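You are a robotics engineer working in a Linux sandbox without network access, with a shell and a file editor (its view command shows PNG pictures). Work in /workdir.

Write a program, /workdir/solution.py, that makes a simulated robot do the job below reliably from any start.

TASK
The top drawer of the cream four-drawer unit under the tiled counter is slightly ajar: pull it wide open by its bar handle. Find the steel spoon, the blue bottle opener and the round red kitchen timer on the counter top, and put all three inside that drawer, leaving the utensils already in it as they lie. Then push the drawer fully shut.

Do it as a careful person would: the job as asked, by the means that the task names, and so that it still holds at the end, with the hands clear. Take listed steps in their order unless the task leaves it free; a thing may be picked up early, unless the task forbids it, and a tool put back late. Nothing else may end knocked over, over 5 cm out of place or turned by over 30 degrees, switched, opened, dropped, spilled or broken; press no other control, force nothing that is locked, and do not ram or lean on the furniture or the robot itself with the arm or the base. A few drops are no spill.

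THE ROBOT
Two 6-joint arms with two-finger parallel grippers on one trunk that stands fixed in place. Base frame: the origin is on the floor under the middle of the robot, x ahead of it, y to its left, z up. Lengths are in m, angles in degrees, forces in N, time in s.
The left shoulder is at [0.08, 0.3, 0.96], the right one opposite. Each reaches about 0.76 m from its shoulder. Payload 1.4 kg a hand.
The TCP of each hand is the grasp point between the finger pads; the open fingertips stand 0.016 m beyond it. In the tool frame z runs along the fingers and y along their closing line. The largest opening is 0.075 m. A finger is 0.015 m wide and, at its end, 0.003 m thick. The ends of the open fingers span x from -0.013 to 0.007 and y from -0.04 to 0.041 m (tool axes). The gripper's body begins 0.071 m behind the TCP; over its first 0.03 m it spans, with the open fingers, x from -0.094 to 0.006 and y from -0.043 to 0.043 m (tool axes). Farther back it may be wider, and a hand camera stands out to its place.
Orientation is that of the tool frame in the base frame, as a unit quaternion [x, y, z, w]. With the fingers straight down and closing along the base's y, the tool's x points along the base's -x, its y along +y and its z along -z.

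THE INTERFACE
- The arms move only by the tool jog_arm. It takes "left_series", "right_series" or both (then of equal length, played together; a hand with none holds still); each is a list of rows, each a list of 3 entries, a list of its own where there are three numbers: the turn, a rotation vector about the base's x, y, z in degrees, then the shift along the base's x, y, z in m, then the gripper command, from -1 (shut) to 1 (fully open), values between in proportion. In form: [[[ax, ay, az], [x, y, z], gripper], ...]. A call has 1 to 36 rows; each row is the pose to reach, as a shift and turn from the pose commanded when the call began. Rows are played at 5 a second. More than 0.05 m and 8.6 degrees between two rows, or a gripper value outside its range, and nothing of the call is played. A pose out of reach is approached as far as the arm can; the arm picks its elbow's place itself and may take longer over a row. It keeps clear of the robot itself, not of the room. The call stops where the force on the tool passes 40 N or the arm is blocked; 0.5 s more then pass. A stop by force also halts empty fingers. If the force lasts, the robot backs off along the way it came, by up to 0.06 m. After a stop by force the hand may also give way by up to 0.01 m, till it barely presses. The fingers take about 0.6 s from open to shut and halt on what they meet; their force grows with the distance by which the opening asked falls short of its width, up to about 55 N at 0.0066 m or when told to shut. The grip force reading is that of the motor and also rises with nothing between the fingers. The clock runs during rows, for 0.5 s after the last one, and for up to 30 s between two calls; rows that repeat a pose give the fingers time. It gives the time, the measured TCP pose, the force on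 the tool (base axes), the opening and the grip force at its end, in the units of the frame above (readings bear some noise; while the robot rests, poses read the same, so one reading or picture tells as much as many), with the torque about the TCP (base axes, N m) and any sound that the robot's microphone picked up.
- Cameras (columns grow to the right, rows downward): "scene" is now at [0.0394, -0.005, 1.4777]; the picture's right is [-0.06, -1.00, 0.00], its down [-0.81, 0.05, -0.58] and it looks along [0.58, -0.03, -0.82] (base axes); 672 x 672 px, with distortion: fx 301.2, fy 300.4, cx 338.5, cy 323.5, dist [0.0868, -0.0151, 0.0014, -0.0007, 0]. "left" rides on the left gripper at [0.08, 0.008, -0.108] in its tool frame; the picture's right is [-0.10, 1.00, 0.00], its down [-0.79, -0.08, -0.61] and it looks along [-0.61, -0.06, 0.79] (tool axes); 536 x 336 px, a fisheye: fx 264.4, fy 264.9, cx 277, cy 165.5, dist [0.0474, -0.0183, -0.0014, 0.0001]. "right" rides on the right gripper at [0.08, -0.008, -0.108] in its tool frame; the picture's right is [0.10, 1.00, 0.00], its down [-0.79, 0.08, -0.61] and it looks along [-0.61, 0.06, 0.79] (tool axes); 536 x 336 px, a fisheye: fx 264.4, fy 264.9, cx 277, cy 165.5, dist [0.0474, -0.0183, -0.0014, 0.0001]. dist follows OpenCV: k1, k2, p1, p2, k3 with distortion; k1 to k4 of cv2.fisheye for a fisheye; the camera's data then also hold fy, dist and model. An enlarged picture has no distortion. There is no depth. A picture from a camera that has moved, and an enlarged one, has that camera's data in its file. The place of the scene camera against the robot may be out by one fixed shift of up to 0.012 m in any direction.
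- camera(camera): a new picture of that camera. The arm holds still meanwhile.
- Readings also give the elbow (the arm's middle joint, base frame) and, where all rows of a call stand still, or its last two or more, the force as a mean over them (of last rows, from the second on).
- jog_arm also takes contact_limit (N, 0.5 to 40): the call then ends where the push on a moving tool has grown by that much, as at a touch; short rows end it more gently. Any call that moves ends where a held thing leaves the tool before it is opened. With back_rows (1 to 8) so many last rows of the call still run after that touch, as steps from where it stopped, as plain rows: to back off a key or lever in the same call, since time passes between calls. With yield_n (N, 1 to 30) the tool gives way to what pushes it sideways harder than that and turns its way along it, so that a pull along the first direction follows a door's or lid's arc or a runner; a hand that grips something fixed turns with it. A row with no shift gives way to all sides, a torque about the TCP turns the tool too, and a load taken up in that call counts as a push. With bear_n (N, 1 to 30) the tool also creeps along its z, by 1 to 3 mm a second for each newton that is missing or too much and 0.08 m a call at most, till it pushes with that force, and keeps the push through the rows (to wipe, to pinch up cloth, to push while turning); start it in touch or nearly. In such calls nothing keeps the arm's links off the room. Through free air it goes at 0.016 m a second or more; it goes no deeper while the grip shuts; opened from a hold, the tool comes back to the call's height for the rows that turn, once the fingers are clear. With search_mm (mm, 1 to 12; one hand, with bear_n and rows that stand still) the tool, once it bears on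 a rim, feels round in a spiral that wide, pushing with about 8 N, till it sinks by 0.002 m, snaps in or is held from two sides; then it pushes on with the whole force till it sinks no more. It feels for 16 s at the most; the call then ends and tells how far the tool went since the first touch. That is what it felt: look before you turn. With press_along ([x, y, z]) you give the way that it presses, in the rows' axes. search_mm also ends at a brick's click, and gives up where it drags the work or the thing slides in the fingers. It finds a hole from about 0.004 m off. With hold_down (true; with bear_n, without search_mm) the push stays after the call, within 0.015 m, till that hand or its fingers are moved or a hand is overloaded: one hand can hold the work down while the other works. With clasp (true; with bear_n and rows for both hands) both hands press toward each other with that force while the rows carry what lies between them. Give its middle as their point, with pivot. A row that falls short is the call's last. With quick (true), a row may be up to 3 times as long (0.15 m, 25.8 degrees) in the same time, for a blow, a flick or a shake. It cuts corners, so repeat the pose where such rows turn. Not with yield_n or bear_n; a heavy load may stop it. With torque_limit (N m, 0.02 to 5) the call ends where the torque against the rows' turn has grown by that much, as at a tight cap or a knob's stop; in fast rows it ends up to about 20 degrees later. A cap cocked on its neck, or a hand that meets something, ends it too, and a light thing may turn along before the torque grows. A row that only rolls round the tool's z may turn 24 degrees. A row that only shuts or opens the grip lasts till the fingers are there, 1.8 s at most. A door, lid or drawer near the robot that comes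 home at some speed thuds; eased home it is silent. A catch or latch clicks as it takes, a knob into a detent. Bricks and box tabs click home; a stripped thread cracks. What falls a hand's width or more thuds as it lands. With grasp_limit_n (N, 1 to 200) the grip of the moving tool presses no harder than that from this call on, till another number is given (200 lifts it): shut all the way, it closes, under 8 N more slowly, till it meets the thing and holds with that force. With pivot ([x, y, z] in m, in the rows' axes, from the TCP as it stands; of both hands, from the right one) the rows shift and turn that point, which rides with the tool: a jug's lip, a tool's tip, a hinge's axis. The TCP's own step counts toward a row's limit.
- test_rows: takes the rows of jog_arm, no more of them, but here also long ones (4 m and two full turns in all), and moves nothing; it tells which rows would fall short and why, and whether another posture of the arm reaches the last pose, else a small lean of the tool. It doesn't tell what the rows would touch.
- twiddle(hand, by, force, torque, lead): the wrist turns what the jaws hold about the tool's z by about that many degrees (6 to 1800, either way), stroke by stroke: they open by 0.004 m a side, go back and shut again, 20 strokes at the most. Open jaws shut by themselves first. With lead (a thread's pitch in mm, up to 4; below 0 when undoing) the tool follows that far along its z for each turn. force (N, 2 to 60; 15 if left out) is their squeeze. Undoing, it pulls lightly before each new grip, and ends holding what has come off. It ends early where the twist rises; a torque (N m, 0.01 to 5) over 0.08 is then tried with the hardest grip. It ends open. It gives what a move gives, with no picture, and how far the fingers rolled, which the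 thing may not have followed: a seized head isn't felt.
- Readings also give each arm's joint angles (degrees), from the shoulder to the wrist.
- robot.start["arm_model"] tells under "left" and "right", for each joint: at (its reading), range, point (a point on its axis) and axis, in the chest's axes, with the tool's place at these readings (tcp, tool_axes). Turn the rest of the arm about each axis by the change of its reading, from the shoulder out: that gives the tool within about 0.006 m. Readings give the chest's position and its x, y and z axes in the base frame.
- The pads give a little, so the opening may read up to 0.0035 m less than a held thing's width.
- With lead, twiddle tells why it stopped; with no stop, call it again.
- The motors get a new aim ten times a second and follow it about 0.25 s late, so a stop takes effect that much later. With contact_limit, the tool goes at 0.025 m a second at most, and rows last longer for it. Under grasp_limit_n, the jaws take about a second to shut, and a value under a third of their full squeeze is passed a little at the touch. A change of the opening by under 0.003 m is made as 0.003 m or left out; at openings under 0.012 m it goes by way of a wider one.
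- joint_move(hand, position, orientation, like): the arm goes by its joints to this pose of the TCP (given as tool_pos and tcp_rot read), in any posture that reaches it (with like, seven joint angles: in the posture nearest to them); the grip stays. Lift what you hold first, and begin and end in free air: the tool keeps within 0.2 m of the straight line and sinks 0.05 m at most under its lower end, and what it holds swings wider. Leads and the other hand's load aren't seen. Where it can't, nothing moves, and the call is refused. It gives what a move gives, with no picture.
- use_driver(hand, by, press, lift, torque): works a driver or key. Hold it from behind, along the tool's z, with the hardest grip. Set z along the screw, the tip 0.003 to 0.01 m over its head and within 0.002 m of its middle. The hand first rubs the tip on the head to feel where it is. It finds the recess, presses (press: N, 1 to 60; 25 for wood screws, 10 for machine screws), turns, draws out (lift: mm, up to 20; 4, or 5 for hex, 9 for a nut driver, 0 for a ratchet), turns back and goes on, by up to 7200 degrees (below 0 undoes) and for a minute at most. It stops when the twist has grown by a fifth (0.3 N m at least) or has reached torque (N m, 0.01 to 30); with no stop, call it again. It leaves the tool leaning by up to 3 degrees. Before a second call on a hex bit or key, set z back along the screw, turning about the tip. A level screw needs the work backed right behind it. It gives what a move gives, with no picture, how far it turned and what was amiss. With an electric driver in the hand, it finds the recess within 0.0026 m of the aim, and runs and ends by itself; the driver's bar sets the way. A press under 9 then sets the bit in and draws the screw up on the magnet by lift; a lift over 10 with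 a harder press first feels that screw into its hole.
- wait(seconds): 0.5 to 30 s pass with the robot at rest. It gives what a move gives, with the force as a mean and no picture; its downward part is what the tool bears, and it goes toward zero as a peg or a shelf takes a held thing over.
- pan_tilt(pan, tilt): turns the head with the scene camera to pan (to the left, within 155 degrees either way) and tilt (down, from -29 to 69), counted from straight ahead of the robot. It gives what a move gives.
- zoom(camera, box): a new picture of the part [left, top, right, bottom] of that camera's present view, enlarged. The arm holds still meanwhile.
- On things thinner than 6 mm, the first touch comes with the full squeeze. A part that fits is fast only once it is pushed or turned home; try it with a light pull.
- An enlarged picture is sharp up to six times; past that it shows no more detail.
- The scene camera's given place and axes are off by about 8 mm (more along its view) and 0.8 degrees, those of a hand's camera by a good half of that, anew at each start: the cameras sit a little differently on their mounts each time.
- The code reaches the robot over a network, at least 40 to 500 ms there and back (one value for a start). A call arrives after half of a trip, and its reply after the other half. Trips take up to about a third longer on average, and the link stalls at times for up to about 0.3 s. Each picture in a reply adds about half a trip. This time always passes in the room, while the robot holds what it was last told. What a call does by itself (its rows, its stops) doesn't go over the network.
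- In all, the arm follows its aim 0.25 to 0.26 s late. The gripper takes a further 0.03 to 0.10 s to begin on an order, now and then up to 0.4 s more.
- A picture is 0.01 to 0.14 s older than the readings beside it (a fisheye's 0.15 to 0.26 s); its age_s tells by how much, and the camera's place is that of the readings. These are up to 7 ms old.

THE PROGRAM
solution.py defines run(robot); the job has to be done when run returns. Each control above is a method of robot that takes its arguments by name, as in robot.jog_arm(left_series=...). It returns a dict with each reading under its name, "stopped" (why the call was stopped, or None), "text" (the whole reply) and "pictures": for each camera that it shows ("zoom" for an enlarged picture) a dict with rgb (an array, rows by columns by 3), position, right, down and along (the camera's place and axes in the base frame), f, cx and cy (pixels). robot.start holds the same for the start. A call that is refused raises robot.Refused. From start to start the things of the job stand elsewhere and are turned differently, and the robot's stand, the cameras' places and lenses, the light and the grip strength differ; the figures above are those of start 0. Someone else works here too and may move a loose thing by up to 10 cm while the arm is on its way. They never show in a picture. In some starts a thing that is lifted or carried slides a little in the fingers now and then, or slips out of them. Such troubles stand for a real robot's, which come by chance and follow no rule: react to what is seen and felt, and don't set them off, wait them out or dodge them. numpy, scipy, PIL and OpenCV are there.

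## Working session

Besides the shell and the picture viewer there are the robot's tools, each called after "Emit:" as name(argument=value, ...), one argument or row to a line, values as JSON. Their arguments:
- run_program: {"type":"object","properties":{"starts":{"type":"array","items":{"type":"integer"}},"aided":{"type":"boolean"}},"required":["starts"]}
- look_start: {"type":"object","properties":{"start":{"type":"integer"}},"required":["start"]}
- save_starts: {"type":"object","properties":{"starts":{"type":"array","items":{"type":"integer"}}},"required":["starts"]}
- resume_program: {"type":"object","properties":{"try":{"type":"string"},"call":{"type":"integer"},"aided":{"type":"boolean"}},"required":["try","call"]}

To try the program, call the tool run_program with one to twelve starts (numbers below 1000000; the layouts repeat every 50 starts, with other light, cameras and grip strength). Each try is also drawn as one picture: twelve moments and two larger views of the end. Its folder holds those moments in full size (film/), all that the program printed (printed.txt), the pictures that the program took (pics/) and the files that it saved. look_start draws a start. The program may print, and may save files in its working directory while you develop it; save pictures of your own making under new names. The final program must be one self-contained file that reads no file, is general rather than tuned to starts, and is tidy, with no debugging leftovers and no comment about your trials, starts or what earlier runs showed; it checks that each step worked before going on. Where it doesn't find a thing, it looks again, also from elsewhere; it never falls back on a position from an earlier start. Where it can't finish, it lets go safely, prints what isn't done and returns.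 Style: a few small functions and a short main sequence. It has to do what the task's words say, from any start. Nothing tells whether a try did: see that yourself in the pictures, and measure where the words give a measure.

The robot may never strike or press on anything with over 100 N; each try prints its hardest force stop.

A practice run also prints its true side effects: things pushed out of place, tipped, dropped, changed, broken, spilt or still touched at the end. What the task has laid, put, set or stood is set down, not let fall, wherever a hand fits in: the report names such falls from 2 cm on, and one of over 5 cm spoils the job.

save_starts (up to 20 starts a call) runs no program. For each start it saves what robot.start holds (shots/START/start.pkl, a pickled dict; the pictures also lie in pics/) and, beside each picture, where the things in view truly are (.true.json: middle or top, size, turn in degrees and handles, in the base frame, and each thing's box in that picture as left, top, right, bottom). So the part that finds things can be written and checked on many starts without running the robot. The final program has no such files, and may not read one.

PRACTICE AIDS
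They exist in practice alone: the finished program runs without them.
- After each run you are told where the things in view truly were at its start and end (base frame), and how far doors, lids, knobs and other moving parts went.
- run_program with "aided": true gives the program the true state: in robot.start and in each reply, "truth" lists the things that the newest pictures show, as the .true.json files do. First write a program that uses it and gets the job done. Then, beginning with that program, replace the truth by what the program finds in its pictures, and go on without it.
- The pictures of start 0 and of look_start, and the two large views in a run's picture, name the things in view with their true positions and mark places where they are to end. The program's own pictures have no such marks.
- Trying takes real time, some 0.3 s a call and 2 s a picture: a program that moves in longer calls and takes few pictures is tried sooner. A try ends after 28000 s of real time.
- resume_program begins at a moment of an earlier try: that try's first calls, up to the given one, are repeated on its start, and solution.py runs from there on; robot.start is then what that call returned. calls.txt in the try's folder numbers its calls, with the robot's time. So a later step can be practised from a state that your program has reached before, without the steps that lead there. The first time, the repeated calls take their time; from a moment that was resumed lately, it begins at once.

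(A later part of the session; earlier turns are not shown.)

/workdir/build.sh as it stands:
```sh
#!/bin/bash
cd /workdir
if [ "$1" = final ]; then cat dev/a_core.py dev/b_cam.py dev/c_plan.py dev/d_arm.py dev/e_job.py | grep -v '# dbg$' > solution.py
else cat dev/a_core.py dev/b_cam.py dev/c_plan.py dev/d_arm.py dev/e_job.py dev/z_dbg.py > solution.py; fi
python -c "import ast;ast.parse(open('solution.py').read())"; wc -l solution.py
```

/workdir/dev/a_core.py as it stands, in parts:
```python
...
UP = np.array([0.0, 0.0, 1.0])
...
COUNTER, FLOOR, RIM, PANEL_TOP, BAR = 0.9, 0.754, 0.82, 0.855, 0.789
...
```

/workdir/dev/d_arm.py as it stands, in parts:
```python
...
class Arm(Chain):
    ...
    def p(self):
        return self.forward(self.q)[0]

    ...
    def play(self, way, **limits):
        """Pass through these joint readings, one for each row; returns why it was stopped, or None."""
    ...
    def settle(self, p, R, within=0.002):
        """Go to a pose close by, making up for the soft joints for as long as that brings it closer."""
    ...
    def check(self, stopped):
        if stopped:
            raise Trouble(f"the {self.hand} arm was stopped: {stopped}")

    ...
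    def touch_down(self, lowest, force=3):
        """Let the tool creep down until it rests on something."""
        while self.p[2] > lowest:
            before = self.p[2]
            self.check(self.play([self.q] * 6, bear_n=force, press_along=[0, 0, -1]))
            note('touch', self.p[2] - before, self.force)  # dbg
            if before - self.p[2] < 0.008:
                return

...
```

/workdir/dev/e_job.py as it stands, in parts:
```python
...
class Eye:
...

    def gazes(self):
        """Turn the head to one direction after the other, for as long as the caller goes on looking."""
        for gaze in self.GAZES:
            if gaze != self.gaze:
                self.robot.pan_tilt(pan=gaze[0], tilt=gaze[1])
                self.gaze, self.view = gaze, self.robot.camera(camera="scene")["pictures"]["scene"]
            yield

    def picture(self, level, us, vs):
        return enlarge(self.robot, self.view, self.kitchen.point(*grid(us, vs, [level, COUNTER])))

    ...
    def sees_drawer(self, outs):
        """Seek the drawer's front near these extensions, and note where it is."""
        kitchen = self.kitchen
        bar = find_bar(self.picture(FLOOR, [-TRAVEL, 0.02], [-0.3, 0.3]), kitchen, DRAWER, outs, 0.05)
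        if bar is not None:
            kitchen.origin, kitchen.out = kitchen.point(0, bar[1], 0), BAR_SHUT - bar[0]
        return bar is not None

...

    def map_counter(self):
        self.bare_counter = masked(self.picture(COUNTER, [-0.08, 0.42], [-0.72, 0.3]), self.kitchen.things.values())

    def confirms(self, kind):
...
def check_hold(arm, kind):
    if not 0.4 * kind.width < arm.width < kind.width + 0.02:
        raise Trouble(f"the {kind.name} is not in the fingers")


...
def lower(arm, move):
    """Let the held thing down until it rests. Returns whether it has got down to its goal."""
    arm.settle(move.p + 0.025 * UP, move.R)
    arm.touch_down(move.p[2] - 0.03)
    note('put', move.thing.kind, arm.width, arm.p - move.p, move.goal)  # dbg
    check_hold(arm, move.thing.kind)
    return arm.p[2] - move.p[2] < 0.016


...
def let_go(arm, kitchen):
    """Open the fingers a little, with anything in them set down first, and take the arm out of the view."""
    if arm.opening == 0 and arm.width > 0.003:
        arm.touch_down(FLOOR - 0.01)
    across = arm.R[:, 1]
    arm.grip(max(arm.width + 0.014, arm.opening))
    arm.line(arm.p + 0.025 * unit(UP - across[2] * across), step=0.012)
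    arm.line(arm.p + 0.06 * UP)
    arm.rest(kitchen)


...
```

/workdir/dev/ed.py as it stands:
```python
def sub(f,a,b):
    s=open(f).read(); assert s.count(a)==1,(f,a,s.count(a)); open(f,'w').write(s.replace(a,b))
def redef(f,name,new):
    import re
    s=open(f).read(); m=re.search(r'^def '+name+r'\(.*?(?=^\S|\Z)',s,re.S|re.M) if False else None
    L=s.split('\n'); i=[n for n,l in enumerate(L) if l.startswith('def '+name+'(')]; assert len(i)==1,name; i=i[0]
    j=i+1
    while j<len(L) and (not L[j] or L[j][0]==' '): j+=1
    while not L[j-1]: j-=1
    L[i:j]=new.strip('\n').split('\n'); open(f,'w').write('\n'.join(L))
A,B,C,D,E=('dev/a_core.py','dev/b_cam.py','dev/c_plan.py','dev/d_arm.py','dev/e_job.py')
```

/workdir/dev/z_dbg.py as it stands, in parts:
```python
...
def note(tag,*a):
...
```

```bash
cd /workdir; cat dev/c_plan.py; ls runs | tail -8
```

```text
# ---------------------------------------------------------------- planning

@dataclass
class Grasp:
    yaw: float
    tilt: float
    lean: float
    offset: np.ndarray  # from the thing's place to the TCP
    clear: float
    score: float

    @property
    def R(self):
        return orient(self.yaw, self.tilt, self.lean)


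@dataclass
class Move:
    thing: Thing
    grasp: Grasp
    goal: Thing
    p: np.ndarray  # the tool's pose that sets the thing on its goal
    R: np.ndarray
    score: float


def hover_gaps(kind):
    """How far short of a grip the hand stops to look."""
    return (0.085, 0.06) if kind is TIMER else (0.065, 0.04)


def timer_grips(far):
    """Hand angles and offsets for a grip on the timer, and what speaks against each."""
    yaw, tilt, lean, height, short = grid(
        degrees(-180, 175, 5), degrees(40, 74, 2) if far else degrees(0, 44, 4), degrees(-6, 6, 6),
        np.arange(TIMER.grip_height, 0.061 if far else 0.043, 0.006), np.arange(0, 0.041, 0.008) if far else [0])
    cost = 0.4 * (height - TIMER.grip_height) + 0.6 * np.maximum(height - 0.042, 0) + 3 * short + 0.03 * np.abs(lean)
    beyond = 0.009 * np.sin(tilt) - short  # a tilted hand reaches past the middle, to have it well within the pads
    return yaw, tilt, lean, height[:, None] * UP + beyond[:, None] * heading(yaw), cost


def handle_grips(thing, far):
    """Hand angles and offsets for a grip across a handle, tips on the counter, and what speaks against each."""
    kind, axis = thing.kind, heading(thing.yaw)
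    skew, most = (degrees(-24, 24, 6), 55) if far else (degrees(-12, 12, 6), 35)
    yaw, tilt, lean, slide = grid(thing.yaw + np.r_[skew, skew + np.pi], degrees(-25, 55, 5), degrees(-most, most, 5),
                                  [-0.052, -0.035, -0.018, 0, 0.016] if far else [-0.016, -0.006, 0.006])
    R = orient(yaw, tilt, lean)
    along, height = R[..., 2], tip_drop(R, kind.width + 0.01)
    offset = along * ((height - kind.grip_height) / along[:, 2])[:, None]
    offset += (slide - (offset + 0.012 * along) @ axis)[:, None] * axis
    offset[:, 2] = tip_drop(R, kind.opening)
    cost = 0.04 * lean ** 2 + 0.04 * np.abs(np.sin(yaw - thing.yaw)) + 0.3 * np.abs(slide + 0.006)
    return yaw, tilt, lean, offset, cost


def plan_grasps(kitchen, arm, thing, far=False):
    """The ways to grip a thing where it lies, best first; if far, also by its near end and at the arm's full length."""
    kind = thing.kind
    yaw, tilt, lean, offset, cost = timer_grips(far) if kind is TIMER else handle_grips(thing, far)
    R = orient(yaw, tilt, lean)
    q, spare = arm.solve(thing.at + offset - np.reshape([0, *hover_gaps(kind)], (-1, 1, 1)) * R[..., 2], R)
    spare = spare.min(0)
    ok = np.flatnonzero(spare > (-0.012 if far else 0.002))
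    clear = kitchen.clearance(arm, q[:, ok], hand_balls(kind.opening), ignore=kind).min(0)
    score = (np.minimum(clear, 0.015) + np.minimum(spare[ok], 0.015) + 2.5 * far * np.minimum(spare[ok], 0.012)
             - cost[ok] - 0.012 * (tilt[ok] - 0.15) ** 2)
    return [Grasp(yaw[i], tilt[i], lean[i], offset[i], c, s)
            for s, c, i in sorted(zip(score, clear, ok), reverse=True) if c > (-0.002 if far else 0.003)]


def room_at(kitchen, kind, at, yaw):
    """The room that a thing would have about it at each of these places, all in the drawer or all on the counter."""
    room = np.ones(len(at))
    for along, _, radius in kind.balls:
        part = at + along * heading(yaw)
        u, v, z = kitchen.local(part).T
        gaps = ([u - 0.01, CLUTTER - 0.02 - u, v + 0.58] if z[0] > RIM
                else [kitchen.free_floor(part), u - kitchen.bar_u - FRONT, SIDE - np.abs(v), -u])
        for other in kitchen.things.values():
            if other.kind is not kind and abs(other.at[2] - z[0]) < 0.05:
                allowed = 0.006 * (other.kind in WANTED)
                gaps += [np.linalg.norm((part - ball[:3])[:, :2], axis=1) - ball[3] + allowed for ball in other.balls()]
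        room = np.minimum(room, np.min(gaps, 0) - radius)
    return room


def plan_goals(kitchen, arm, thing, grasp, level):
    """Moves to well-spread free places on the drawer's floor, or near by on the counter, best first."""
    kind = thing.kind
    flip = np.pi * (np.cos(grasp.yaw - thing.yaw) < 0)
    patch = ((np.arange(kitchen.bar_u + FRONT + 0.02, 0, 0.008), np.arange(0.02 - SIDE, SIDE, 0.008)) if level == FLOOR
             else (np.arange(0.07, 0.2, 0.02), np.arange(-0.5, -0.15, 0.02)))
    u, v, yaw = grid(*patch, kitchen.yaw + degrees(0, 350, 10))
    at = kitchen.point(u, v, level)
    room = room_at(kitchen, kind, at, yaw)
    tilts, leans = (degrees(-5, 5, 5), [0.0]) if kind is TIMER else (degrees(-10, 10, 10), degrees(-24, 24, 12))
    i, tilt, lean = grid(np.flatnonzero(room > 0.005), tilts, leans)
    R = orient(yaw[i] + flip, grasp.tilt + tilt, grasp.lean + lean)
    p = at[i] + R @ (grasp.R.T @ (grasp.offset - kind.grip_height * UP)) + kind.grip_height * UP
    p[:, 2] = np.maximum(p[:, 2], level + tip_drop(R, kind.width))
    q, spare = arm.solve(np.stack([p, p + 0.09 * UP]), R)
    spare = spare.min(0)
    score = (np.minimum(room[i], 0.022) + 0.5 * np.minimum(spare, 0.012)
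             - 0.03 * np.abs(tilt) - 0.008 * np.abs(lean) - 0.02 * (grasp.lean + lean) ** 2
             - 0.1 * (level == COUNTER) * np.abs(np.linalg.norm(at[i] - arm.mount, axis=1) - 0.5))
    ok = np.flatnonzero(spare > 0.002)
    ok = ok[np.argsort(-score[ok])[:15000]]
    clear = kitchen.clearance(arm, q[:, ok], hand_balls(min(kind.width + 0.014, WIDEST)), ignore=kind).min(0)
    score[ok] += 1.5 * np.minimum(clear, 0.018)
    ok = ok[clear > min(grasp.clear, 0.004) - 0.001]
    ok = ok[np.argsort(-score[ok])]
    cells = np.stack([u / 0.02, v / 0.03, (yaw % np.pi) / 0.3 * (kind is not TIMER)], -1)[i[ok]].round()
    return [Move(thing, grasp, Thing(kind, at[i[n]], yaw[i[n]]), p[n], R[n], score[n] + grasp.score)
            for n in ok[np.sort(np.unique(cells, axis=0, return_index=True)[1])]]


def list_moves(kitchen, arm, thing, level=FLOOR):
    """The best moves for a thing, from several grasps that differ."""
    tried, moves = [], []
    for grasp in plan_grasps(kitchen, arm, thing, far=level == COUNTER):
        key = np.array([np.cos(grasp.yaw - thing.yaw) * (thing.kind is not TIMER), grasp.tilt, grasp.lean])
        if len(tried) < 8 and len(moves) < 300 and all(np.abs(key - other).max() > 0.15 for other in tried):
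            tried.append(key)
            moves += plan_goals(kitchen, arm, thing, grasp, level)[:80]
    return sorted(moves, key=lambda move: -move.score)[:150]


def plan_move(kitchen, arm, things):
    """The move to make next, chosen so that the other things find room too; None if there is none."""
    options = [moves for moves in (list_moves(kitchen, arm, thing) for thing in things) if moves]
    if not options:
        return None
    picks = np.ix_(*(range(len(moves)) for moves in options))
    balls = [np.array([move.goal.balls() for move in moves]) for moves in options]
    total = sum(np.array([move.score for move in moves])[pick] for moves, pick in zip(options, picks))
    for i, j in combinations(range(len(options)), 2):
        a, b = balls[i][:, None, :, None], balls[j][None, :, None, :]
        gap = (np.linalg.norm(a[..., :2] - b[..., :2], axis=-1) - a[..., 3] - b[..., 3]).min((2, 3))
        total = total + (np.minimum(gap, 0.018) + 3 * np.minimum(gap, 0))[picks[i], picks[j]]
    chosen = [moves[n] for moves, n in zip(options, np.unravel_index(total.argmax(), total.shape))]
    note('packing', chosen)  # dbg
    return max(chosen, key=lambda move: min(move.grasp.clear, 0.01) + 0.002 * WANTED.index(move.thing.kind))


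def plan_view(kitchen, arm, target, tilt):
    """Joint angles at which the hand, tilted about so far, has its camera on target; None if there are none."""
    yaw, tilts, gap = grid(degrees(-120, 120, 10), tilt + degrees(-10, 10, 10), np.arange(0.14, 0.33, 0.03))
    R = orient(yaw, tilts, 0)
    q, spare = arm.solve(target - gap[:, None] * R[..., 2], R)
    ok = np.flatnonzero(spare > 0.012)
    ok = ok[kitchen.clearance(arm, q[ok], hand_balls(WIDEST, tips=True)) > 0.05]
    cost = gap + 0.2 * np.abs(tilts - tilt) + 0.05 * np.abs(q[:, 4:]).sum(1)
    return q[ok[cost[ok].argmin()]] if len(ok) else None


def plan_slide(kitchen, arm, widest):
    """A grip on the bar that the arm can keep from ajar to widest, as a function from extensions to poses, or None."""
    side, along, tilt, first, last = (a[:, None] for a in grid(
        [-1, 1], [-0.04, 0, 0.04], degrees(-30, 30, 10), degrees(45, 80, 7), degrees(-10, 60, 5)))

    def pose(out, i=slice(None)):
        lean = first[i] + (last[i] - first[i]) * np.clip(out / widest, 0, 1)
        zero = np.zeros_like(lean)
        R = orient((kitchen.yaw + side[i] * np.pi / 2 + zero).ravel(), (tilt[i] + zero).ravel(),
                   (-side[i] * lean).ravel()).reshape(*lean.shape, 3, 3)
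        return kitchen.point(BAR_SHUT - out + zero, along[i] + zero, BAR + zero) + 0.004 * R[..., 2], R

    outs = np.linspace(AJAR - 0.01, widest, 9)
    q, spare = arm.solve(*pose(outs))
    clear = kitchen.clearance(arm, q, hand_balls(0.03), out=outs[:, None])
    spare, clear = spare.min(1), clear.min(1)
    score = (np.minimum(spare, 0.02) + np.minimum(clear, 0.025) - (spare < 0.003) - (clear < 0.012)
             - (0.008 * np.abs(tilt) + 0.005 * np.abs(first - last) + 0.05 * np.abs(along))[:, 0])
    best = score.argmax()
    return (lambda out: pose(np.atleast_1d(out), best)) if score[best] > -0.5 else None


def plan_opening(kitchen, arm):
    """The widest opening that the drawer's stop, the robot's stand and the arm's reach allow, and the grip for it."""
    corner = kitchen.point(BAR_SHUT + PANEL, np.array([-HALF, HALF]), 0)[:, 0].min()
    for widest in np.arange(min(TRAVEL - 0.01, (corner - STAND) / kitchen.u[0]), 0.27, -0.01):
        slide = plan_slide(kitchen, arm, widest)
        if slide:
            return widest, slide
    raise Trouble("the arm cannot draw the drawer wide open from where the robot stands")


def plan_push(kitchen, arms):
    """The arm, and its pose, that best presses the shut drawer's front with its fingertips."""
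    side, along, tilt, lean = grid([-1, 1], [-0.22, -0.17, 0.17], degrees(-40, 40, 10), degrees(50, 85, 7))
    R = orient(kitchen.yaw + side * np.pi / 2, tilt, -side * lean)
    p = kitchen.point(BAR_SHUT + PANEL + 0.005, along, BAR) - 0.016 * R[..., 2]
    plans = []
    for arm in arms:
        q, spare = arm.solve(p, R)
        spare = np.minimum(spare, arm.solve(p - 0.09 * kitchen.u, R)[1])
        clear = kitchen.clearance(arm, q, hand_balls(0), out=0)
        score = np.minimum(spare, 0.04) + 2 * np.minimum(clear, 0.02) + 0.03 * (R[..., 2] @ kitchen.u)
        best = score.argmax()
        plans.append((score[best], arm, p[best], R[best]))
    return max(plans, key=lambda plan: plan[0])[1:]


def plan_route(kitchen, arm, start, goal, balls, held=None):
    """Joint angles to pass on the way. A held thing is kept level, low and over the counter or the drawer."""
    def cost(vias):
        ends = np.broadcast_to(np.stack([start, goal]), (len(vias), 2, 6))
        way = np.concatenate([ends[:, :1], vias, ends[:, 1:]], 1)
        q = way[:, :-1, None] + np.linspace(0.05, 1, 12)[:, None] * np.diff(way, axis=1)[:, :, None]
        clear = kitchen.clearance(arm, q, balls, ignore=held)
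        p, R, _ = arm.forward(q)
        steps = np.linalg.norm(np.diff(p.reshape(len(p), -1, 3), axis=1, prepend=p[:, :1, 0]), axis=-1)
        each = 600 * np.maximum(0.035 - clear, 0) ** 2 + 40 * np.maximum(0.008 - clear, 0)
        if held:
            u, v, z = np.moveaxis(kitchen.local(p), -1, 0)
            beside = np.maximum(np.abs(v) - SIDE + 0.05, kitchen.bar_u + FRONT + 0.04 - u)
            each += 8 * np.clip(np.minimum(beside, 0.05 - u), 0, 0.1) + 1.5 * np.maximum(z - COUNTER, 0)
            each += 2 * np.linalg.norm(R[..., 2, :] - arm.forward(start)[1][2], axis=-1) ** 2
        each = each.reshape(steps.shape) * (steps + 0.01) / 0.3
        return each.sum(1) + 0.03 * np.linalg.norm(np.diff(way, axis=1), axis=-1).sum(1), clear.min((1, 2))

    rng = np.random.default_rng(0)
    best = start + np.array([[0.25], [0.5], [0.75]]) * (goal - start)
    if not held and cost(best[None])[1][0] > 0.035:
        return [goal]
    for spread in np.geomspace(0.5, 0.05, 12):
        noise = rng.normal(size=(120, 3, 6)) * rng.integers(0, 2, (120, 3, 1)) + rng.normal(size=(120, 1, 6))
        vias = np.clip(best + spread * rng.uniform(0, 1, (120, 1, 1)) * noise, Q_LOW + 0.1, Q_HIGH - 0.02)
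        vias[0] = best
        costs, clear = cost(vias)
        best = vias[costs.argmin()]
        clearest = clear[costs.argmin()]  # dbg
    note('route', arm.hand, held, clearest)  # dbg
    return [*best, goal]

037_start102
037_start103
037_start104
037_start105
037_start106
037_start107
037_start108
037_start81
```

```bash
cd /workdir; for r in runs/037_start10{0,1,2,3,5}; do echo $r; grep -E ' (touch|put|grip|STOP) ' $r/notes.txt | grep -v 'bar grip' | cut -c1-100; done | head -150
```

```text
runs/037_start100
52 touch -0.014 [0,0,4]
53 touch -0.000 [2,1,5]
56 touch -0.000 [1,0,5]
57 grip spoon 0.007 [-2,1,2] -0.001
65 touch -0.017 [-2,-1,2]
66 touch -0.007 [-1,0,4]
66 put spoon 0.007 [6,4,0] ([558,-25,754] y235)
67 touch -0.001 [-2,-1,6]
84 touch -0.011 [5,-2,4]
85 touch -0.000 [4,-1,6]
88 touch -0.003 [2,0,5]
89 grip bottl 0.018 [3,-1,4] -0.004
95 touch -0.007 [-4,-4,2]
95 put bottl 0.018 [-1,1,10] ([422,236,754] y245)
96 touch 0.000 [-2,-3,4]
115 grip timer 0.061 [1,1,1] -0.001
128 touch -0.006 [-100,400,-400]
128 put timer 0.061 [2,2,13] ([360,139,754] y25)
129 touch -0.009 [0,0,2]
130 touch -0.000 [0,1,4]
152 STOP jog_arm stopped in row 15 (left hand): the force on the tool changed by as much as was aske
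153 STOP jog_arm stopped in row 3 (left hand): the force on the tool changed by as much as was asked
runs/037_start101
53 touch -0.016 [2,1,5]
54 touch -0.000 [2,0,5]
57 touch 0.000 [4,0,6]
58 grip spoon 0.008 [0,-2,3] -0.003
65 touch -0.010 [3,3,2]
66 touch -0.015 [-2,-4,1]
67 touch -0.001 [0,0,4]
67 put spoon 0.008 [3,5,2] ([359,171,754] y225)
68 touch -0.000 [-2,-3,4]
86 touch -0.021 [8,-2,4]
87 touch -0.001 [7,-2,5]
90 touch -0.002 [-6,-1,2]
91 grip bottl 0.018 [0,-1,6] -0.005
99 touch -0.011 [0,0,2]
100 touch -0.014 [0,0,2]
101 touch -0.003 [-1,-1,4]
101 put bottl 0.018 [8,5,-4] ([556,-40,754] y45)
102 touch -0.000 [-1,0,6]
121 grip timer 0.061 [0,-1,0] -0.000
133 touch -0.016 [1,0,0]
134 touch -0.002 [-2,-3,3]
134 put timer 0.061 [3,4,5] ([444,187,754] y55)
135 touch -0.000 [-4,-4,4]
159 STOP jog_arm stopped in row 17 (left hand): the force on the tool changed by as much as was aske
160 STOP jog_arm stopped in row 3 (left hand): the force on the tool changed by as much as was asked
runs/037_start102
50 touch -0.003 [3,-1,5]
53 touch -0.000 [3,-1,4]
54 grip spoon 0.007 [-4,-1,4] 0.000
60 touch -0.010 [-4,-5,4]
61 touch -0.003 [-2,-2,4]
61 put spoon 0.007 [1,8,12] ([365,104,754] y280)
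62 touch -0.009 [-2,-2,4]
63 touch -0.000 [-2,-2,6]
80 touch -0.011 [-8,-2,0]
81 touch -0.000 [0,1,3]
84 touch -0.000 [6,2,2]
85 grip bottl 0.018 [3,2,4] -0.003
90 touch -0.008 [-4,-2,4]
90 put bottl 0.018 [4,5,18] ([413,24,754] y80)
96 touch 0.001 [-1,-7,11]
96 put bottl 0.018 [1,6,63] ([445,0,754] y310)
103 touch -0.010 [0,0,2]
104 touch -0.003 [-4,-5,3]
104 put bottl 0.018 [3,8,11] ([365,272,754] y100)
105 touch -0.002 [-2,-5,6]
123 grip timer 0.060 [0,0,1] 0.000
136 touch -0.006 [1,-1,0]
136 put timer 0.059 [0,0,16] ([708,-293,900] y20)
137 touch -0.016 [3,0,0]
138 touch 0.001 [-3,1,2]
158 grip timer 0.060 [1,0,1] -0.001
168 touch -0.015 [0,-800,100]
169 touch -0.009 [-2,-3,3]
170 touch 0.000 [-3,-5,4]
170 put timer 0.060 [3,6,0] ([413,128,754] y60)
171 touch -0.000 [-4,-3,4]
192 STOP jog_arm stopped in row 18 (right hand): the force on the tool changed by as much as was ask
193 STOP jog_arm stopped in row 4 (right hand): the force on the tool changed by as much as was aske
runs/037_start103
55 touch -0.023 [7,-3,6]
56 touch -0.000 [8,-2,6]
59 touch -0.003 [6,-1,6]
60 grip spoon 0.007 [0,-3,5] -0.004
68 touch -0.013 [0,-1,1]
69 touch -0.015 [1,0,2]
70 touch -0.001 [1,1,5]
70 put spoon 0.007 [8,3,-4] ([555,-69,754] y335)
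71 touch -0.000 [1,1,5]
89 touch -0.019 [9,2,5]
90 touch -0.001 [5,2,6]
93 touch -0.000 [1,1,4]
94 grip bottl 0.019 [2,1,4] -0.004
100 touch -0.017 [400,-100,700]
101 touch -0.008 [-1,-1,2]
101 put bottl 0.019 [2,4,2] ([409,80,754] y105)
102 touch -0.002 [-2,-2,4]
130 STOP jog_arm stopped in row 2 (right hand): the force on the tool passed its limit at 40 N (the 
131 STOP jog_arm stopped in row 1 (right hand): the force on the tool passed its limit at 40 N (the 
131 grip timer 0.058 [-7,-3,-4] 0.008
140 touch -0.017 [1,0,1]
141 touch -0.009 [1,-1,2]
142 touch 0.000 [0,0,4]
142 put timer 0.057 [2,0,0] ([581,-273,900] y335)
143 touch 0.000 [0,0,3]
160 grip timer 0.061 [2,0,5] -0.005
172 touch -0.012 [2,2,1]
173 touch -0.012 [-3,-3,0]
174 touch -0.000 [-2,-2,2]
174 put timer 0.061 [1,2,-3] ([483,153,754] y65)
175 touch -0.000 [-2,-3,4]
197 STOP jog_arm stopped in row 17 (right hand): the force on the tool changed by as much as was ask
198 STOP jog_arm stopped in row 7 (right hand): the force on the tool changed by as much as was aske
runs/037_start105
54 touch -0.016 [6,0,4]
55 touch -0.000 [7,-1,6]
58 touch -0.003 [3,0,4]
59 grip spoon 0.007 [1,4,6] -0.004
69 touch -0.014 [1,0,2]
70 touch -0.011 [0,1,4]
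71 touch -0.000 [5,4,4]
71 put spoon 0.002 [3,1,-1] ([525,-33,754] y324)
112 touch -0.009 [6,3,4]
113 touch -0.001 [4,2,7]
116 touch -0.000 [2,2,6]
117 grip bottl 0.017 [-1,2,1] 0.000
128 touch -0.011 [-2,-2,1]
129 touch -0.010 [-3,-4,3]
130 touch -0.000 [-4,-4,4]
130 put bottl 0.017 [6,8,2] ([450,229,754] y234)
131 touch -0.000 [-5,-5,5]
175 grip timer 0.061 [-1,0,1] -0.000
186 touch -0.017 [-300,-100,700]
187 touch -0.007 [-2,-2,3]
187 put timer 0.061 [3,3,2] ([392,128,754] y24)
188 touch 0.000 [-1,-1,4]
242 STOP jog_arm stopped in row 15 (left hand): the force on the tool changed by as much as was aske
243 STOP jog_arm stopped in row 3 (left hand): the force on the tool changed by as much as was asked
```

```bash
cd /workdir; head -5 runs/037_start105/calls.txt; cat runs/037_start105/printed.txt; grep -h ' grip ' runs/0*/notes.txt | grep -v 'bar grip' | awk '{print $3,$4}' | sort | uniq -c; grep -h ' put ' runs/0*/notes.txt | awk '{print $3,$4}' | sort | uniq -c
```

```text
1 1.2 s jog_arm
2 3.2 s jog_arm
3 4.5 s jog_arm
4 8.7 s jog_arm
5 9.9 s pan_tilt
Looking again, as the spoon is not in the fingers.
Not done: set the spoon down in the drawer.
     23 bottl 0.000
      1 bottl 0.011
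      1 bottl 0.015
      3 bottl 0.016
      8 bottl 0.017
     25 bottl 0.018
     18 bottl 0.019
      2 bottl 0.020
      3 bottl 0.021
      1 spoon 0.001
     29 spoon 0.007
     16 spoon 0.008
     11 spoon 0.009
     15 timer 0.000
      1 timer 0.057
      1 timer 0.058
      3 timer 0.059
      6 timer 0.060
     57 timer 0.061
      5 timer 0.062
      1 bottl 0.015
      3 bottl 0.016
      7 bottl 0.017
     26 bottl 0.018
     18 bottl 0.019
      2 bottl 0.020
      3 bottl 0.021
      1 spoon 0.002
     26 spoon 0.007
     18 spoon 0.008
     12 spoon 0.009
      1 timer 0.057
      5 timer 0.059
      7 timer 0.060
     51 timer 0.061
      1 timer 0.062
```

```bash
cd /workdir; cat > /tmp/p.py <<'EOF'
exec(open('dev/ed.py').read())
sub(D,'''            self.check(self.play([self.q] * 6, bear_n=force, press_along=[0, 0, -1]))
            note('touch', self.p[2] - before, self.force)  # dbg
            if before - self.p[2] < 0.008:
                return''','''            stopped = self.play([self.q] * 6, bear_n=force, press_along=[0, 0, -1])
            note('touch', self.p[2] - before, self.force)  # dbg
            if stopped or before - self.p[2] < 0.003:
                return''')
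sub(E,'''    arm.settle(move.p + 0.025 * UP, move.R)
    arm.touch_down(move.p[2] - 0.03)
    note('put', move.thing.kind, arm.width, arm.p - move.p, move.goal)  # dbg
    check_hold(arm, move.thing.kind)
''','''    arm.settle(move.p + 0.025 * UP, move.R)
    check_hold(arm, move.thing.kind)
    arm.touch_down(move.p[2] - 0.03)
    note('put', move.thing.kind, arm.width, arm.p - move.p, move.goal)  # dbg
''')
sub(E,"if not 0.4 * kind.width < arm.width","if not 0.25 * kind.width < arm.width")
sub(E,"arm.width > 0.003:","arm.width > 0.0015:")
sub(E,'''    def gazes(self):
        """Turn the head to one direction after the other, for as long as the caller goes on looking."""
        for gaze in self.GAZES:
            if gaze != self.gaze:
                self.robot.pan_tilt(pan=gaze[0], tilt=gaze[1])
                self.gaze, self.view = gaze, self.robot.camera(camera="scene")["pictures"]["scene"]
            yield
''','''    def turn(self, gaze=GAZES[0]):
        if gaze != self.gaze:
            self.robot.pan_tilt(pan=gaze[0], tilt=gaze[1])
            self.gaze, self.view = gaze, self.robot.camera(camera="scene")["pictures"]["scene"]

    def gazes(self):
        """Turn the head to one direction after the other, for as long as the caller goes on looking."""
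        for gaze in self.GAZES:
            self.turn(gaze)
            yield
''')
sub(E,'''        kitchen = self.kitchen
        pic, depth = self.picture(FLOOR''','''        kitchen = self.kitchen
        self.turn()
        pic, depth = self.picture(FLOOR''')
sub(E,'''    def map_counter(self):
''','''    def map_counter(self):
        self.turn()
''')
EOF
python /tmp/p.py; ./build.sh
```

```text
1360 solution.py
```

Emit:
run_program(
  starts=[105,109,111,112,113,114,115,116,117,118],
)

```text
start 105: the program ran to its end; ended at 307 s after 164 calls; force stops 0; side effects: none; picture: runs/038_start105/film.png
truly, at the start (base frame, m): top drawer middle [0.86, -0.097, 0.772], slid to 0.05 (shut 0.0, open 0.475); bottle opener middle [0.636, -0.25, 0.912], turned 136.0 degrees; steel spoon middle [0.575, -0.375, 0.908], turned -106.0 degrees; kitchen timer middle [0.643, -0.143, 0.917], turned 2.0 degrees; dial middle [0.643, -0.143, 0.948], turned to 0.0 degrees (shut 0.0, open 355.0); hand towel middle [0.52, 0.588, 1.116], its own corners [[0.406, 0.678, 0.989], [0.609, 0.481, 0.992], [0.626, 0.504, 0.995], [0.43, 0.696, 0.999]], 7% lying open; left cupboard door middle [0.38, -0.367, 0.506], turned to 0.0 degrees (shut 0.0, open 108.0); blender lid middle [0.499, -0.64, 0.922], turned -135.0 degrees
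truly, at the end (base frame, m): top drawer middle [0.896, -0.132, 0.772], slid to 0.0 (shut 0.0, open 0.475); hand towel middle [0.52, 0.588, 1.116], its own corners [[0.406, 0.678, 0.989], [0.609, 0.481, 0.992], [0.626, 0.504, 0.995], [0.43, 0.696, 0.999]], 7% lying open; blender lid middle [0.499, -0.64, 0.922], turned -135.0 degrees
truly, parts that move: top drawer slides from 0 (shut) to 475 (open) mm: 50 at the start, -0 to 454.6 on the way, 0 at the end; dial turns from 0 (shut) to 355 (open) degrees: 0 at the start, 0 to 0 on the way, 0 at the end; left cupboard door turns from 0 (shut) to 108 (open) degrees: 0 at the start, 0 to 0 on the way, 0 at the end; second drawer slides from 0 (shut) to 475 (open) mm: 0 at the start, 0 to 0 on the way, 0 at the end; kitchen scale tare button slides from 0 (shut) to 2 (open) mm: -0 at the start, -0 to -0 on the way, -0 at the end; third drawer slides from 0 (shut) to 475 (open) mm: 0 at the start, 0 to 0 on the way, 0 at the end

start 109: the program ran to its end; ended at 276 s after 160 calls; force stops 0; side effects: none; picture: runs/038_start109/film.png
truly, at the start (base frame, m): top drawer middle [0.86, -0.097, 0.772], slid to 0.05 (shut 0.0, open 0.475); bottle opener middle [0.684, -0.274, 0.912], turned -126.0 degrees; kitchen timer middle [0.602, -0.164, 0.917], turned -145.0 degrees; dial middle [0.602, -0.164, 0.948], turned to 0.0 degrees (shut 0.0, open 355.0); hand towel middle [0.52, 0.588, 1.116], its own corners [[0.406, 0.678, 0.989], [0.609, 0.481, 0.992], [0.626, 0.504, 0.995], [0.43, 0.696, 0.999]], 7% lying open; left cupboard door middle [0.38, -0.367, 0.506], turned to 0.0 degrees (shut 0.0, open 108.0); blender lid middle [0.499, -0.64, 0.922], turned -135.0 degrees
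truly, at the end (base frame, m): top drawer middle [0.896, -0.132, 0.772], slid to -0.0 (shut 0.0, open 0.475); hand towel middle [0.52, 0.588, 1.116], its own corners [[0.406, 0.678, 0.989], [0.609, 0.481, 0.992], [0.626, 0.504, 0.995], [0.43, 0.696, 0.999]], 7% lying open; blender lid middle [0.499, -0.64, 0.922], turned -135.0 degrees
truly, parts that move: top drawer slides from 0 (shut) to 475 (open) mm: 50 at the start, 0 to 455 on the way, -0 at the end; dial turns from 0 (shut) to 355 (open) degrees: 0 at the start, 0 to 0 on the way, 0 at the end; left cupboard door turns from 0 (shut) to 108 (open) degrees: 0 at the start, 0 to 0 on the way, 0 at the end; second drawer slides from 0 (shut) to 475 (open) mm: 0 at the start, 0 to 0 on the way, 0 at the end; kitchen scale tare button slides from 0 (shut) to 2 (open) mm: -0 at the start, -0 to -0 on the way, -0 at the end; third drawer slides from 0 (shut) to 475 (open) mm: 0 at the start, 0 to 0 on the way, 0 at the end

start 111: the program ran to its end; ended at 302 s after 192 calls; force stops 0; side effects: none; picture: runs/038_start111/film.png
truly, at the start (base frame, m): top drawer middle [0.79, -0.167, 0.772], slid to 0.05 (shut 0.0, open 0.475); bottle opener middle [0.561, -0.293, 0.912], turned 130.0 degrees; steel spoon middle [0.415, -0.431, 0.908], turned -4.0 degrees; kitchen timer middle [0.608, -0.24, 0.917], turned -135.0 degrees; dial middle [0.608, -0.24, 0.948], turned to 0.0 degrees (shut 0.0, open 355.0); hand towel middle [0.45, 0.518, 1.116], its own corners [[0.335, 0.607, 0.989], [0.539, 0.411, 0.992], [0.556, 0.433, 0.995], [0.359, 0.625, 0.999]], 7% lying open; left cupboard door middle [0.31, -0.438, 0.506], turned to 0.0 degrees (shut 0.0, open 108.0); piece of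 avocado middle [0.662, -0.499, 0.917], turned 165.0 degrees; piece of avocado middle [0.691, -0.461, 0.915], turned -115.0 degrees
truly, at the end (base frame, m): top drawer middle [0.825, -0.203, 0.772], slid to 0.0 (shut 0.0, open 0.475); hand towel middle [0.45, 0.518, 1.116], its own corners [[0.335, 0.607, 0.989], [0.539, 0.411, 0.992], [0.556, 0.433, 0.995], [0.359, 0.625, 0.999]], 7% lying open; blender lid middle [0.428, -0.711, 0.922], turned -135.0 degrees
truly, parts that move: top drawer slides from 0 (shut) to 475 (open) mm: 50 at the start, 0 to 424.3 on the way, 0 at the end; dial turns from 0 (shut) to 355 (open) degrees: 0 at the start, 0 to 0 on the way, 0 at the end; left cupboard door turns from 0 (shut) to 108 (open) degrees: 0 at the start, 0 to 0 on the way, 0 at the end; second drawer slides from 0 (shut) to 475 (open) mm: 0 at the start, 0 to 0 on the way, 0 at the end; kitchen scale tare button slides from 0 (shut) to 2 (open) mm: -0 at the start, -0 to -0 on the way, -0 at the end; third drawer slides from 0 (shut) to 475 (open) mm: 0 at the start, 0 to 0 on the way, 0 at the end
Looking again, as the spoon is no longer where it was seen.

start 112: the program ran to its end; ended at 403 s after 225 calls; force stops 0; side effects: none; picture: runs/038_start112/film.png
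truly, at the start (base frame, m): top drawer middle [0.86, -0.097, 0.772], slid to 0.05 (shut 0.0, open 0.475); bottle opener middle [0.537, -0.229, 0.912], turned 132.0 degrees; steel spoon middle [0.543, -0.436, 0.908], turned -23.0 degrees; kitchen timer middle [0.615, -0.133, 0.917], turned -9.0 degrees; dial middle [0.615, -0.133, 0.948], turned to 0.0 degrees (shut 0.0, open 355.0); hand towel middle [0.52, 0.588, 1.116], its own corners [[0.406, 0.678, 0.989], [0.609, 0.481, 0.992], [0.626, 0.504, 0.995], [0.43, 0.696, 0.999]], 7% lying open; left cupboard door middle [0.38, -0.367, 0.506], turned to 0.0 degrees (shut 0.0, open 108.0); blender lid middle [0.499, -0.64, 0.922], turned -135.0 degrees
truly, at the end (base frame, m): top drawer middle [0.896, -0.132, 0.772], slid to 0.0 (shut 0.0, open 0.475); hand towel middle [0.52, 0.588, 1.116], its own corners [[0.406, 0.678, 0.989], [0.609, 0.481, 0.992], [0.626, 0.504, 0.995], [0.43, 0.696, 0.999]], 7% lying open; blender lid middle [0.499, -0.64, 0.922], turned -135.0 degrees
truly, parts that move: top drawer slides from 0 (shut) to 475 (open) mm: 50 at the start, 0 to 460.5 on the way, 0 at the end; dial turns from 0 (shut) to 355 (open) degrees: 0 at the start, 0 to 0 on the way, 0 at the end; left cupboard door turns from 0 (shut) to 108 (open) degrees: 0 at the start, 0 to 0 on the way, 0 at the end; second drawer slides from 0 (shut) to 475 (open) mm: 0 at the start, 0 to 0 on the way, 0 at the end; kitchen scale tare button slides from 0 (shut) to 2 (open) mm: -0 at the start, -0 to -0 on the way, -0 at the end; third drawer slides from 0 (shut) to 475 (open) mm: 0 at the start, 0 to 0 on the way, 0 at the end
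Looking again, as the spoon is not in the fingers.
Looking again, as the spoon is not in the fingers.
Looking again, as the timer is no longer where it was seen.

start 113: the program ran to its end; ended at 285 s after 164 calls; force stops 0; side effects: none; picture: runs/038_start113/film.png
truly, at the start (base frame, m): top drawer middle [0.86, -0.167, 0.772], slid to 0.05 (shut 0.0, open 0.475); bottle opener middle [0.595, -0.412, 0.912], turned -54.0 degrees; steel spoon middle [0.428, -0.448, 0.908], turned -14.0 degrees; kitchen timer middle [0.577, -0.219, 0.917], turned 174.0 degrees; dial middle [0.577, -0.219, 0.948], turned to 0.0 degrees (shut 0.0, open 355.0); hand towel middle [0.52, 0.518, 1.116], its own corners [[0.406, 0.607, 0.989], [0.609, 0.411, 0.992], [0.626, 0.433, 0.995], [0.43, 0.625, 0.999]], 7% lying open; left cupboard door middle [0.38, -0.438, 0.506], turned to 0.0 degrees (shut 0.0, open 108.0)
truly, at the end (base frame, m): top drawer middle [0.896, -0.203, 0.772], slid to 0.0 (shut 0.0, open 0.475); hand towel middle [0.52, 0.518, 1.116], its own corners [[0.406, 0.607, 0.989], [0.609, 0.411, 0.992], [0.626, 0.433, 0.995], [0.43, 0.625, 0.999]], 7% lying open
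truly, parts that move: top drawer slides from 0 (shut) to 475 (open) mm: 50 at the start, 0 to 453 on the way, 0 at the end; dial turns from 0 (shut) to 355 (open) degrees: 0 at the start, 0 to 0 on the way, 0 at the end; left cupboard door turns from 0 (shut) to 108 (open) degrees: 0 at the start, 0 to 0 on the way, 0 at the end; second drawer slides from 0 (shut) to 475 (open) mm: 0 at the start, 0 to 0 on the way, 0 at the end; kitchen scale tare button slides from 0 (shut) to 2 (open) mm: -0 at the start, -0 to -0 on the way, -0 at the end; third drawer slides from 0 (shut) to 475 (open) mm: 0 at the start, 0 to 0 on the way, 0 at the end

start 114: the program ran to its end; ended at 304 s after 177 calls; force stops 0; side effects: none; picture: runs/038_start114/film.png
truly, at the start (base frame, m): top drawer middle [0.86, -0.097, 0.772], slid to 0.05 (shut 0.0, open 0.475); bottle opener middle [0.65, -0.303, 0.912], turned -91.0 degrees; steel spoon middle [0.462, -0.416, 0.908], turned 133.0 degrees; kitchen timer middle [0.625, -0.144, 0.917], turned 101.0 degrees; dial middle [0.625, -0.144, 0.948], turned to 0.0 degrees (shut 0.0, open 355.0); hand towel middle [0.52, 0.588, 1.116], its own corners [[0.406, 0.678, 0.989], [0.609, 0.481, 0.992], [0.626, 0.504, 0.995], [0.43, 0.696, 0.999]], 7% lying open; left cupboard door middle [0.38, -0.367, 0.506], turned to 0.0 degrees (shut 0.0, open 108.0); blender lid middle [0.499, -0.64, 0.922], turned -135.0 degrees
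truly, at the end (base frame, m): top drawer middle [0.896, -0.132, 0.772], slid to -0.0 (shut 0.0, open 0.475); hand towel middle [0.52, 0.588, 1.116], its own corners [[0.406, 0.678, 0.989], [0.609, 0.481, 0.992], [0.626, 0.504, 0.995], [0.43, 0.696, 0.999]], 7% lying open; blender lid middle [0.499, -0.64, 0.922], turned -135.0 degrees
truly, parts that move: top drawer slides from 0 (shut) to 475 (open) mm: 50 at the start, 0 to 454.6 on the way, -0 at the end; dial turns from 0 (shut) to 355 (open) degrees: 0 at the start, 0 to 0.1 on the way, 0.1 at the end; left cupboard door turns from 0 (shut) to 108 (open) degrees: 0 at the start, 0 to 0 on the way, 0 at the end; second drawer slides from 0 (shut) to 475 (open) mm: 0 at the start, 0 to 0 on the way, 0 at the end; kitchen scale tare button slides from 0 (shut) to 2 (open) mm: -0 at the start, -0 to -0 on the way, -0 at the end; third drawer slides from 0 (shut) to 475 (open) mm: 0 at the start, 0 to 0 on the way, 0 at the end

start 115: the program ran to its end; ended at 397 s after 225 calls; force stops 0; side effects: none; picture: runs/038_start115/film.png
truly, at the start (base frame, m): top drawer middle [0.896, -0.061, 0.772], slid to 0.05 (shut 0.0, open 0.475); bottle opener middle [0.584, -0.168, 0.912], turned -69.0 degrees; steel spoon middle [0.634, -0.375, 0.908], turned -132.0 degrees; kitchen timer middle [0.739, -0.166, 0.917], turned 68.0 degrees; left cupboard door middle [0.416, -0.332, 0.506], turned to 0.0 degrees (shut 0.0, open 108.0); blender lid middle [0.534, -0.605, 0.922], turned -135.0 degrees; hand towel middle [0.556, 0.624, 1.116], its own corners [[0.441, 0.713, 0.989], [0.645, 0.517, 0.992], [0.662, 0.539, 0.995], [0.465, 0.731, 0.999]], 7% lying open
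truly, at the end (base frame, m): top drawer middle [0.931, -0.097, 0.772], slid to 0.0 (shut 0.0, open 0.475); blender lid middle [0.534, -0.605, 0.922], turned -135.0 degrees
truly, parts that move: top drawer slides from 0 (shut) to 475 (open) mm: 50 at the start, 0 to 458.2 on the way, 0 at the end; left cupboard door turns from 0 (shut) to 108 (open) degrees: 0 at the start, 0 to 0 on the way, 0 at the end; dial turns from 0 (shut) to 355 (open) degrees: 0 at the start, 0 to 0.4 on the way, 0.4 at the end; second drawer slides from 0 (shut) to 475 (open) mm: 0 at the start, 0 to 0 on the way, 0 at the end; kitchen scale tare button slides from 0 (shut) to 2 (open) mm: -0 at the start, -0 to -0 on the way, -0 at the end; third drawer slides from 0 (shut) to 475 (open) mm: 0 at the start, 0 to 0 on the way, 0 at the end
Looking again, as the bottle opener is not in the fingers.
Looking again, as the timer is no longer where it was seen.

start 116: the program ran to its end; ended at 309 s after 165 calls; force stops 0; side effects: none; picture: runs/038_start116/film.png
truly, at the start (base frame, m): top drawer middle [0.79, -0.238, 0.772], slid to 0.05 (shut 0.0, open 0.475); bottle opener middle [0.566, -0.421, 0.912], turned 111.0 degrees; steel spoon middle [0.395, -0.557, 0.908], turned -103.0 degrees; kitchen timer middle [0.508, -0.293, 0.917], turned -9.0 degrees; dial middle [0.508, -0.293, 0.948], turned to 0.0 degrees (shut 0.0, open 355.0); hand towel middle [0.45, 0.447, 1.116], its own corners [[0.335, 0.536, 0.989], [0.539, 0.34, 0.992], [0.556, 0.362, 0.995], [0.359, 0.555, 0.999]], 7% lying open; left cupboard door middle [0.31, -0.509, 0.506], turned to 0.0 degrees (shut 0.0, open 108.0)
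truly, at the end (base frame, m): top drawer middle [0.825, -0.274, 0.772], slid to 0.0 (shut 0.0, open 0.475); hand towel middle [0.45, 0.447, 1.116], its own corners [[0.335, 0.536, 0.989], [0.539, 0.34, 0.992], [0.556, 0.362, 0.995], [0.359, 0.555, 0.999]], 7% lying open
truly, parts that move: top drawer slides from 0 (shut) to 475 (open) mm: 50 at the start, 0 to 435.3 on the way, 0 at the end; dial turns from 0 (shut) to 355 (open) degrees: 0 at the start, 0 to 0 on the way, 0 at the end; left cupboard door turns from 0 (shut) to 108 (open) degrees: 0 at the start, 0 to 0 on the way, 0 at the end; second drawer slides from 0 (shut) to 475 (open) mm: 0 at the start, 0 to 0 on the way, 0 at the end; kitchen scale tare button slides from 0 (shut) to 2 (open) mm: -0 at the start, -0 to -0 on the way, -0 at the end; third drawer slides from 0 (shut) to 475 (open) mm: 0 at the start, 0 to 0 on the way, 0 at the end

start 117: the program ran to its end; ended at 304 s after 168 calls; force stops 0; side effects: none; picture: runs/038_start117/film.png
truly, at the start (base frame, m): top drawer middle [0.896, -0.132, 0.772], slid to 0.05 (shut 0.0, open 0.475); bottle opener middle [0.665, -0.286, 0.912], turned 134.0 degrees; steel spoon middle [0.514, -0.472, 0.908], turned 86.0 degrees; kitchen timer middle [0.679, -0.19, 0.917], turned 52.0 degrees; hand towel middle [0.556, 0.553, 1.116], its own corners [[0.441, 0.642, 0.989], [0.645, 0.446, 0.992], [0.662, 0.468, 0.995], [0.465, 0.661, 0.999]], 7% lying open; dial middle [0.679, -0.19, 0.948], turned to 0.0 degrees (shut 0.0, open 355.0); left cupboard door middle [0.416, -0.403, 0.506], turned to 0.0 degrees (shut 0.0, open 108.0); blender lid middle [0.534, -0.675, 0.922], turned -135.0 degrees
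truly, at the end (base frame, m): top drawer middle [0.931, -0.167, 0.772], slid to -0.0 (shut 0.0, open 0.475); hand towel middle [0.556, 0.553, 1.116], its own corners [[0.441, 0.642, 0.989], [0.645, 0.446, 0.992], [0.662, 0.468, 0.995], [0.465, 0.661, 0.999]], 7% lying open
truly, parts that move: top drawer slides from 0 (shut) to 475 (open) mm: 50 at the start, 0 to 459.5 on the way, -0 at the end; dial turns from 0 (shut) to 355 (open) degrees: 0 at the start, 0 to 0 on the way, 0 at the end; left cupboard door turns from 0 (shut) to 108 (open) degrees: 0 at the start, 0 to 0 on the way, 0 at the end; second drawer slides from 0 (shut) to 475 (open) mm: 0 at the start, 0 to 0 on the way, 0 at the end; kitchen scale tare button slides from 0 (shut) to 2 (open) mm: -0 at the start, -0 to -0 on the way, -0 at the end; third drawer slides from 0 (shut) to 475 (open) mm: 0 at the start, 0 to 0 on the way, 0 at the end

start 118: the program ran to its end; ended at 318 s after 169 calls; force stops 0; side effects: none; picture: runs/038_start118/film.png
truly, at the start (base frame, m): top drawer middle [0.825, -0.132, 0.772], slid to 0.05 (shut 0.0, open 0.475); bottle opener middle [0.601, -0.33, 0.912], turned 146.0 degrees; steel spoon middle [0.482, -0.38, 0.908], turned -45.0 degrees; kitchen timer middle [0.569, -0.186, 0.917], turned 41.0 degrees; dial middle [0.569, -0.186, 0.948], turned to 0.0 degrees (shut 0.0, open 355.0); hand towel middle [0.485, 0.553, 1.116], its own corners [[0.37, 0.642, 0.989], [0.574, 0.446, 0.992], [0.591, 0.468, 0.995], [0.394, 0.661, 0.999]], 7% lying open; left cupboard door middle [0.345, -0.403, 0.506], turned to 0.0 degrees (shut 0.0, open 108.0); measuring cup middle [0.738, -0.271, 0.78], turned -45.0 degrees
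truly, at the end (base frame, m): top drawer middle [0.86, -0.167, 0.772], slid to 0.0 (shut 0.0, open 0.475); hand towel middle [0.485, 0.553, 1.116], its own corners [[0.37, 0.642, 0.989], [0.574, 0.446, 0.992], [0.591, 0.468, 0.995], [0.394, 0.661, 0.999]], 7% lying open; blender lid middle [0.463, -0.675, 0.922], turned -135.0 degrees
truly, parts that move: top drawer slides from 0 (shut) to 475 (open) mm: 50 at the start, 0 to 453.1 on the way, 0 at the end; dial turns from 0 (shut) to 355 (open) degrees: 0 at the start, 0 to 0 on the way, 0 at the end; left cupboard door turns from 0 (shut) to 108 (open) degrees: 0 at the start, 0 to 0 on the way, 0 at the end; second drawer slides from 0 (shut) to 475 (open) mm: 0 at the start, 0 to 0 on the way, 0 at the end; kitchen scale tare button slides from 0 (shut) to 2 (open) mm: -0 at the start, -0 to -0 on the way, -0 at the end; third drawer slides from 0 (shut) to 475 (open) mm: 0 at the start, 0 to 0 on the way, 0 at the end
```

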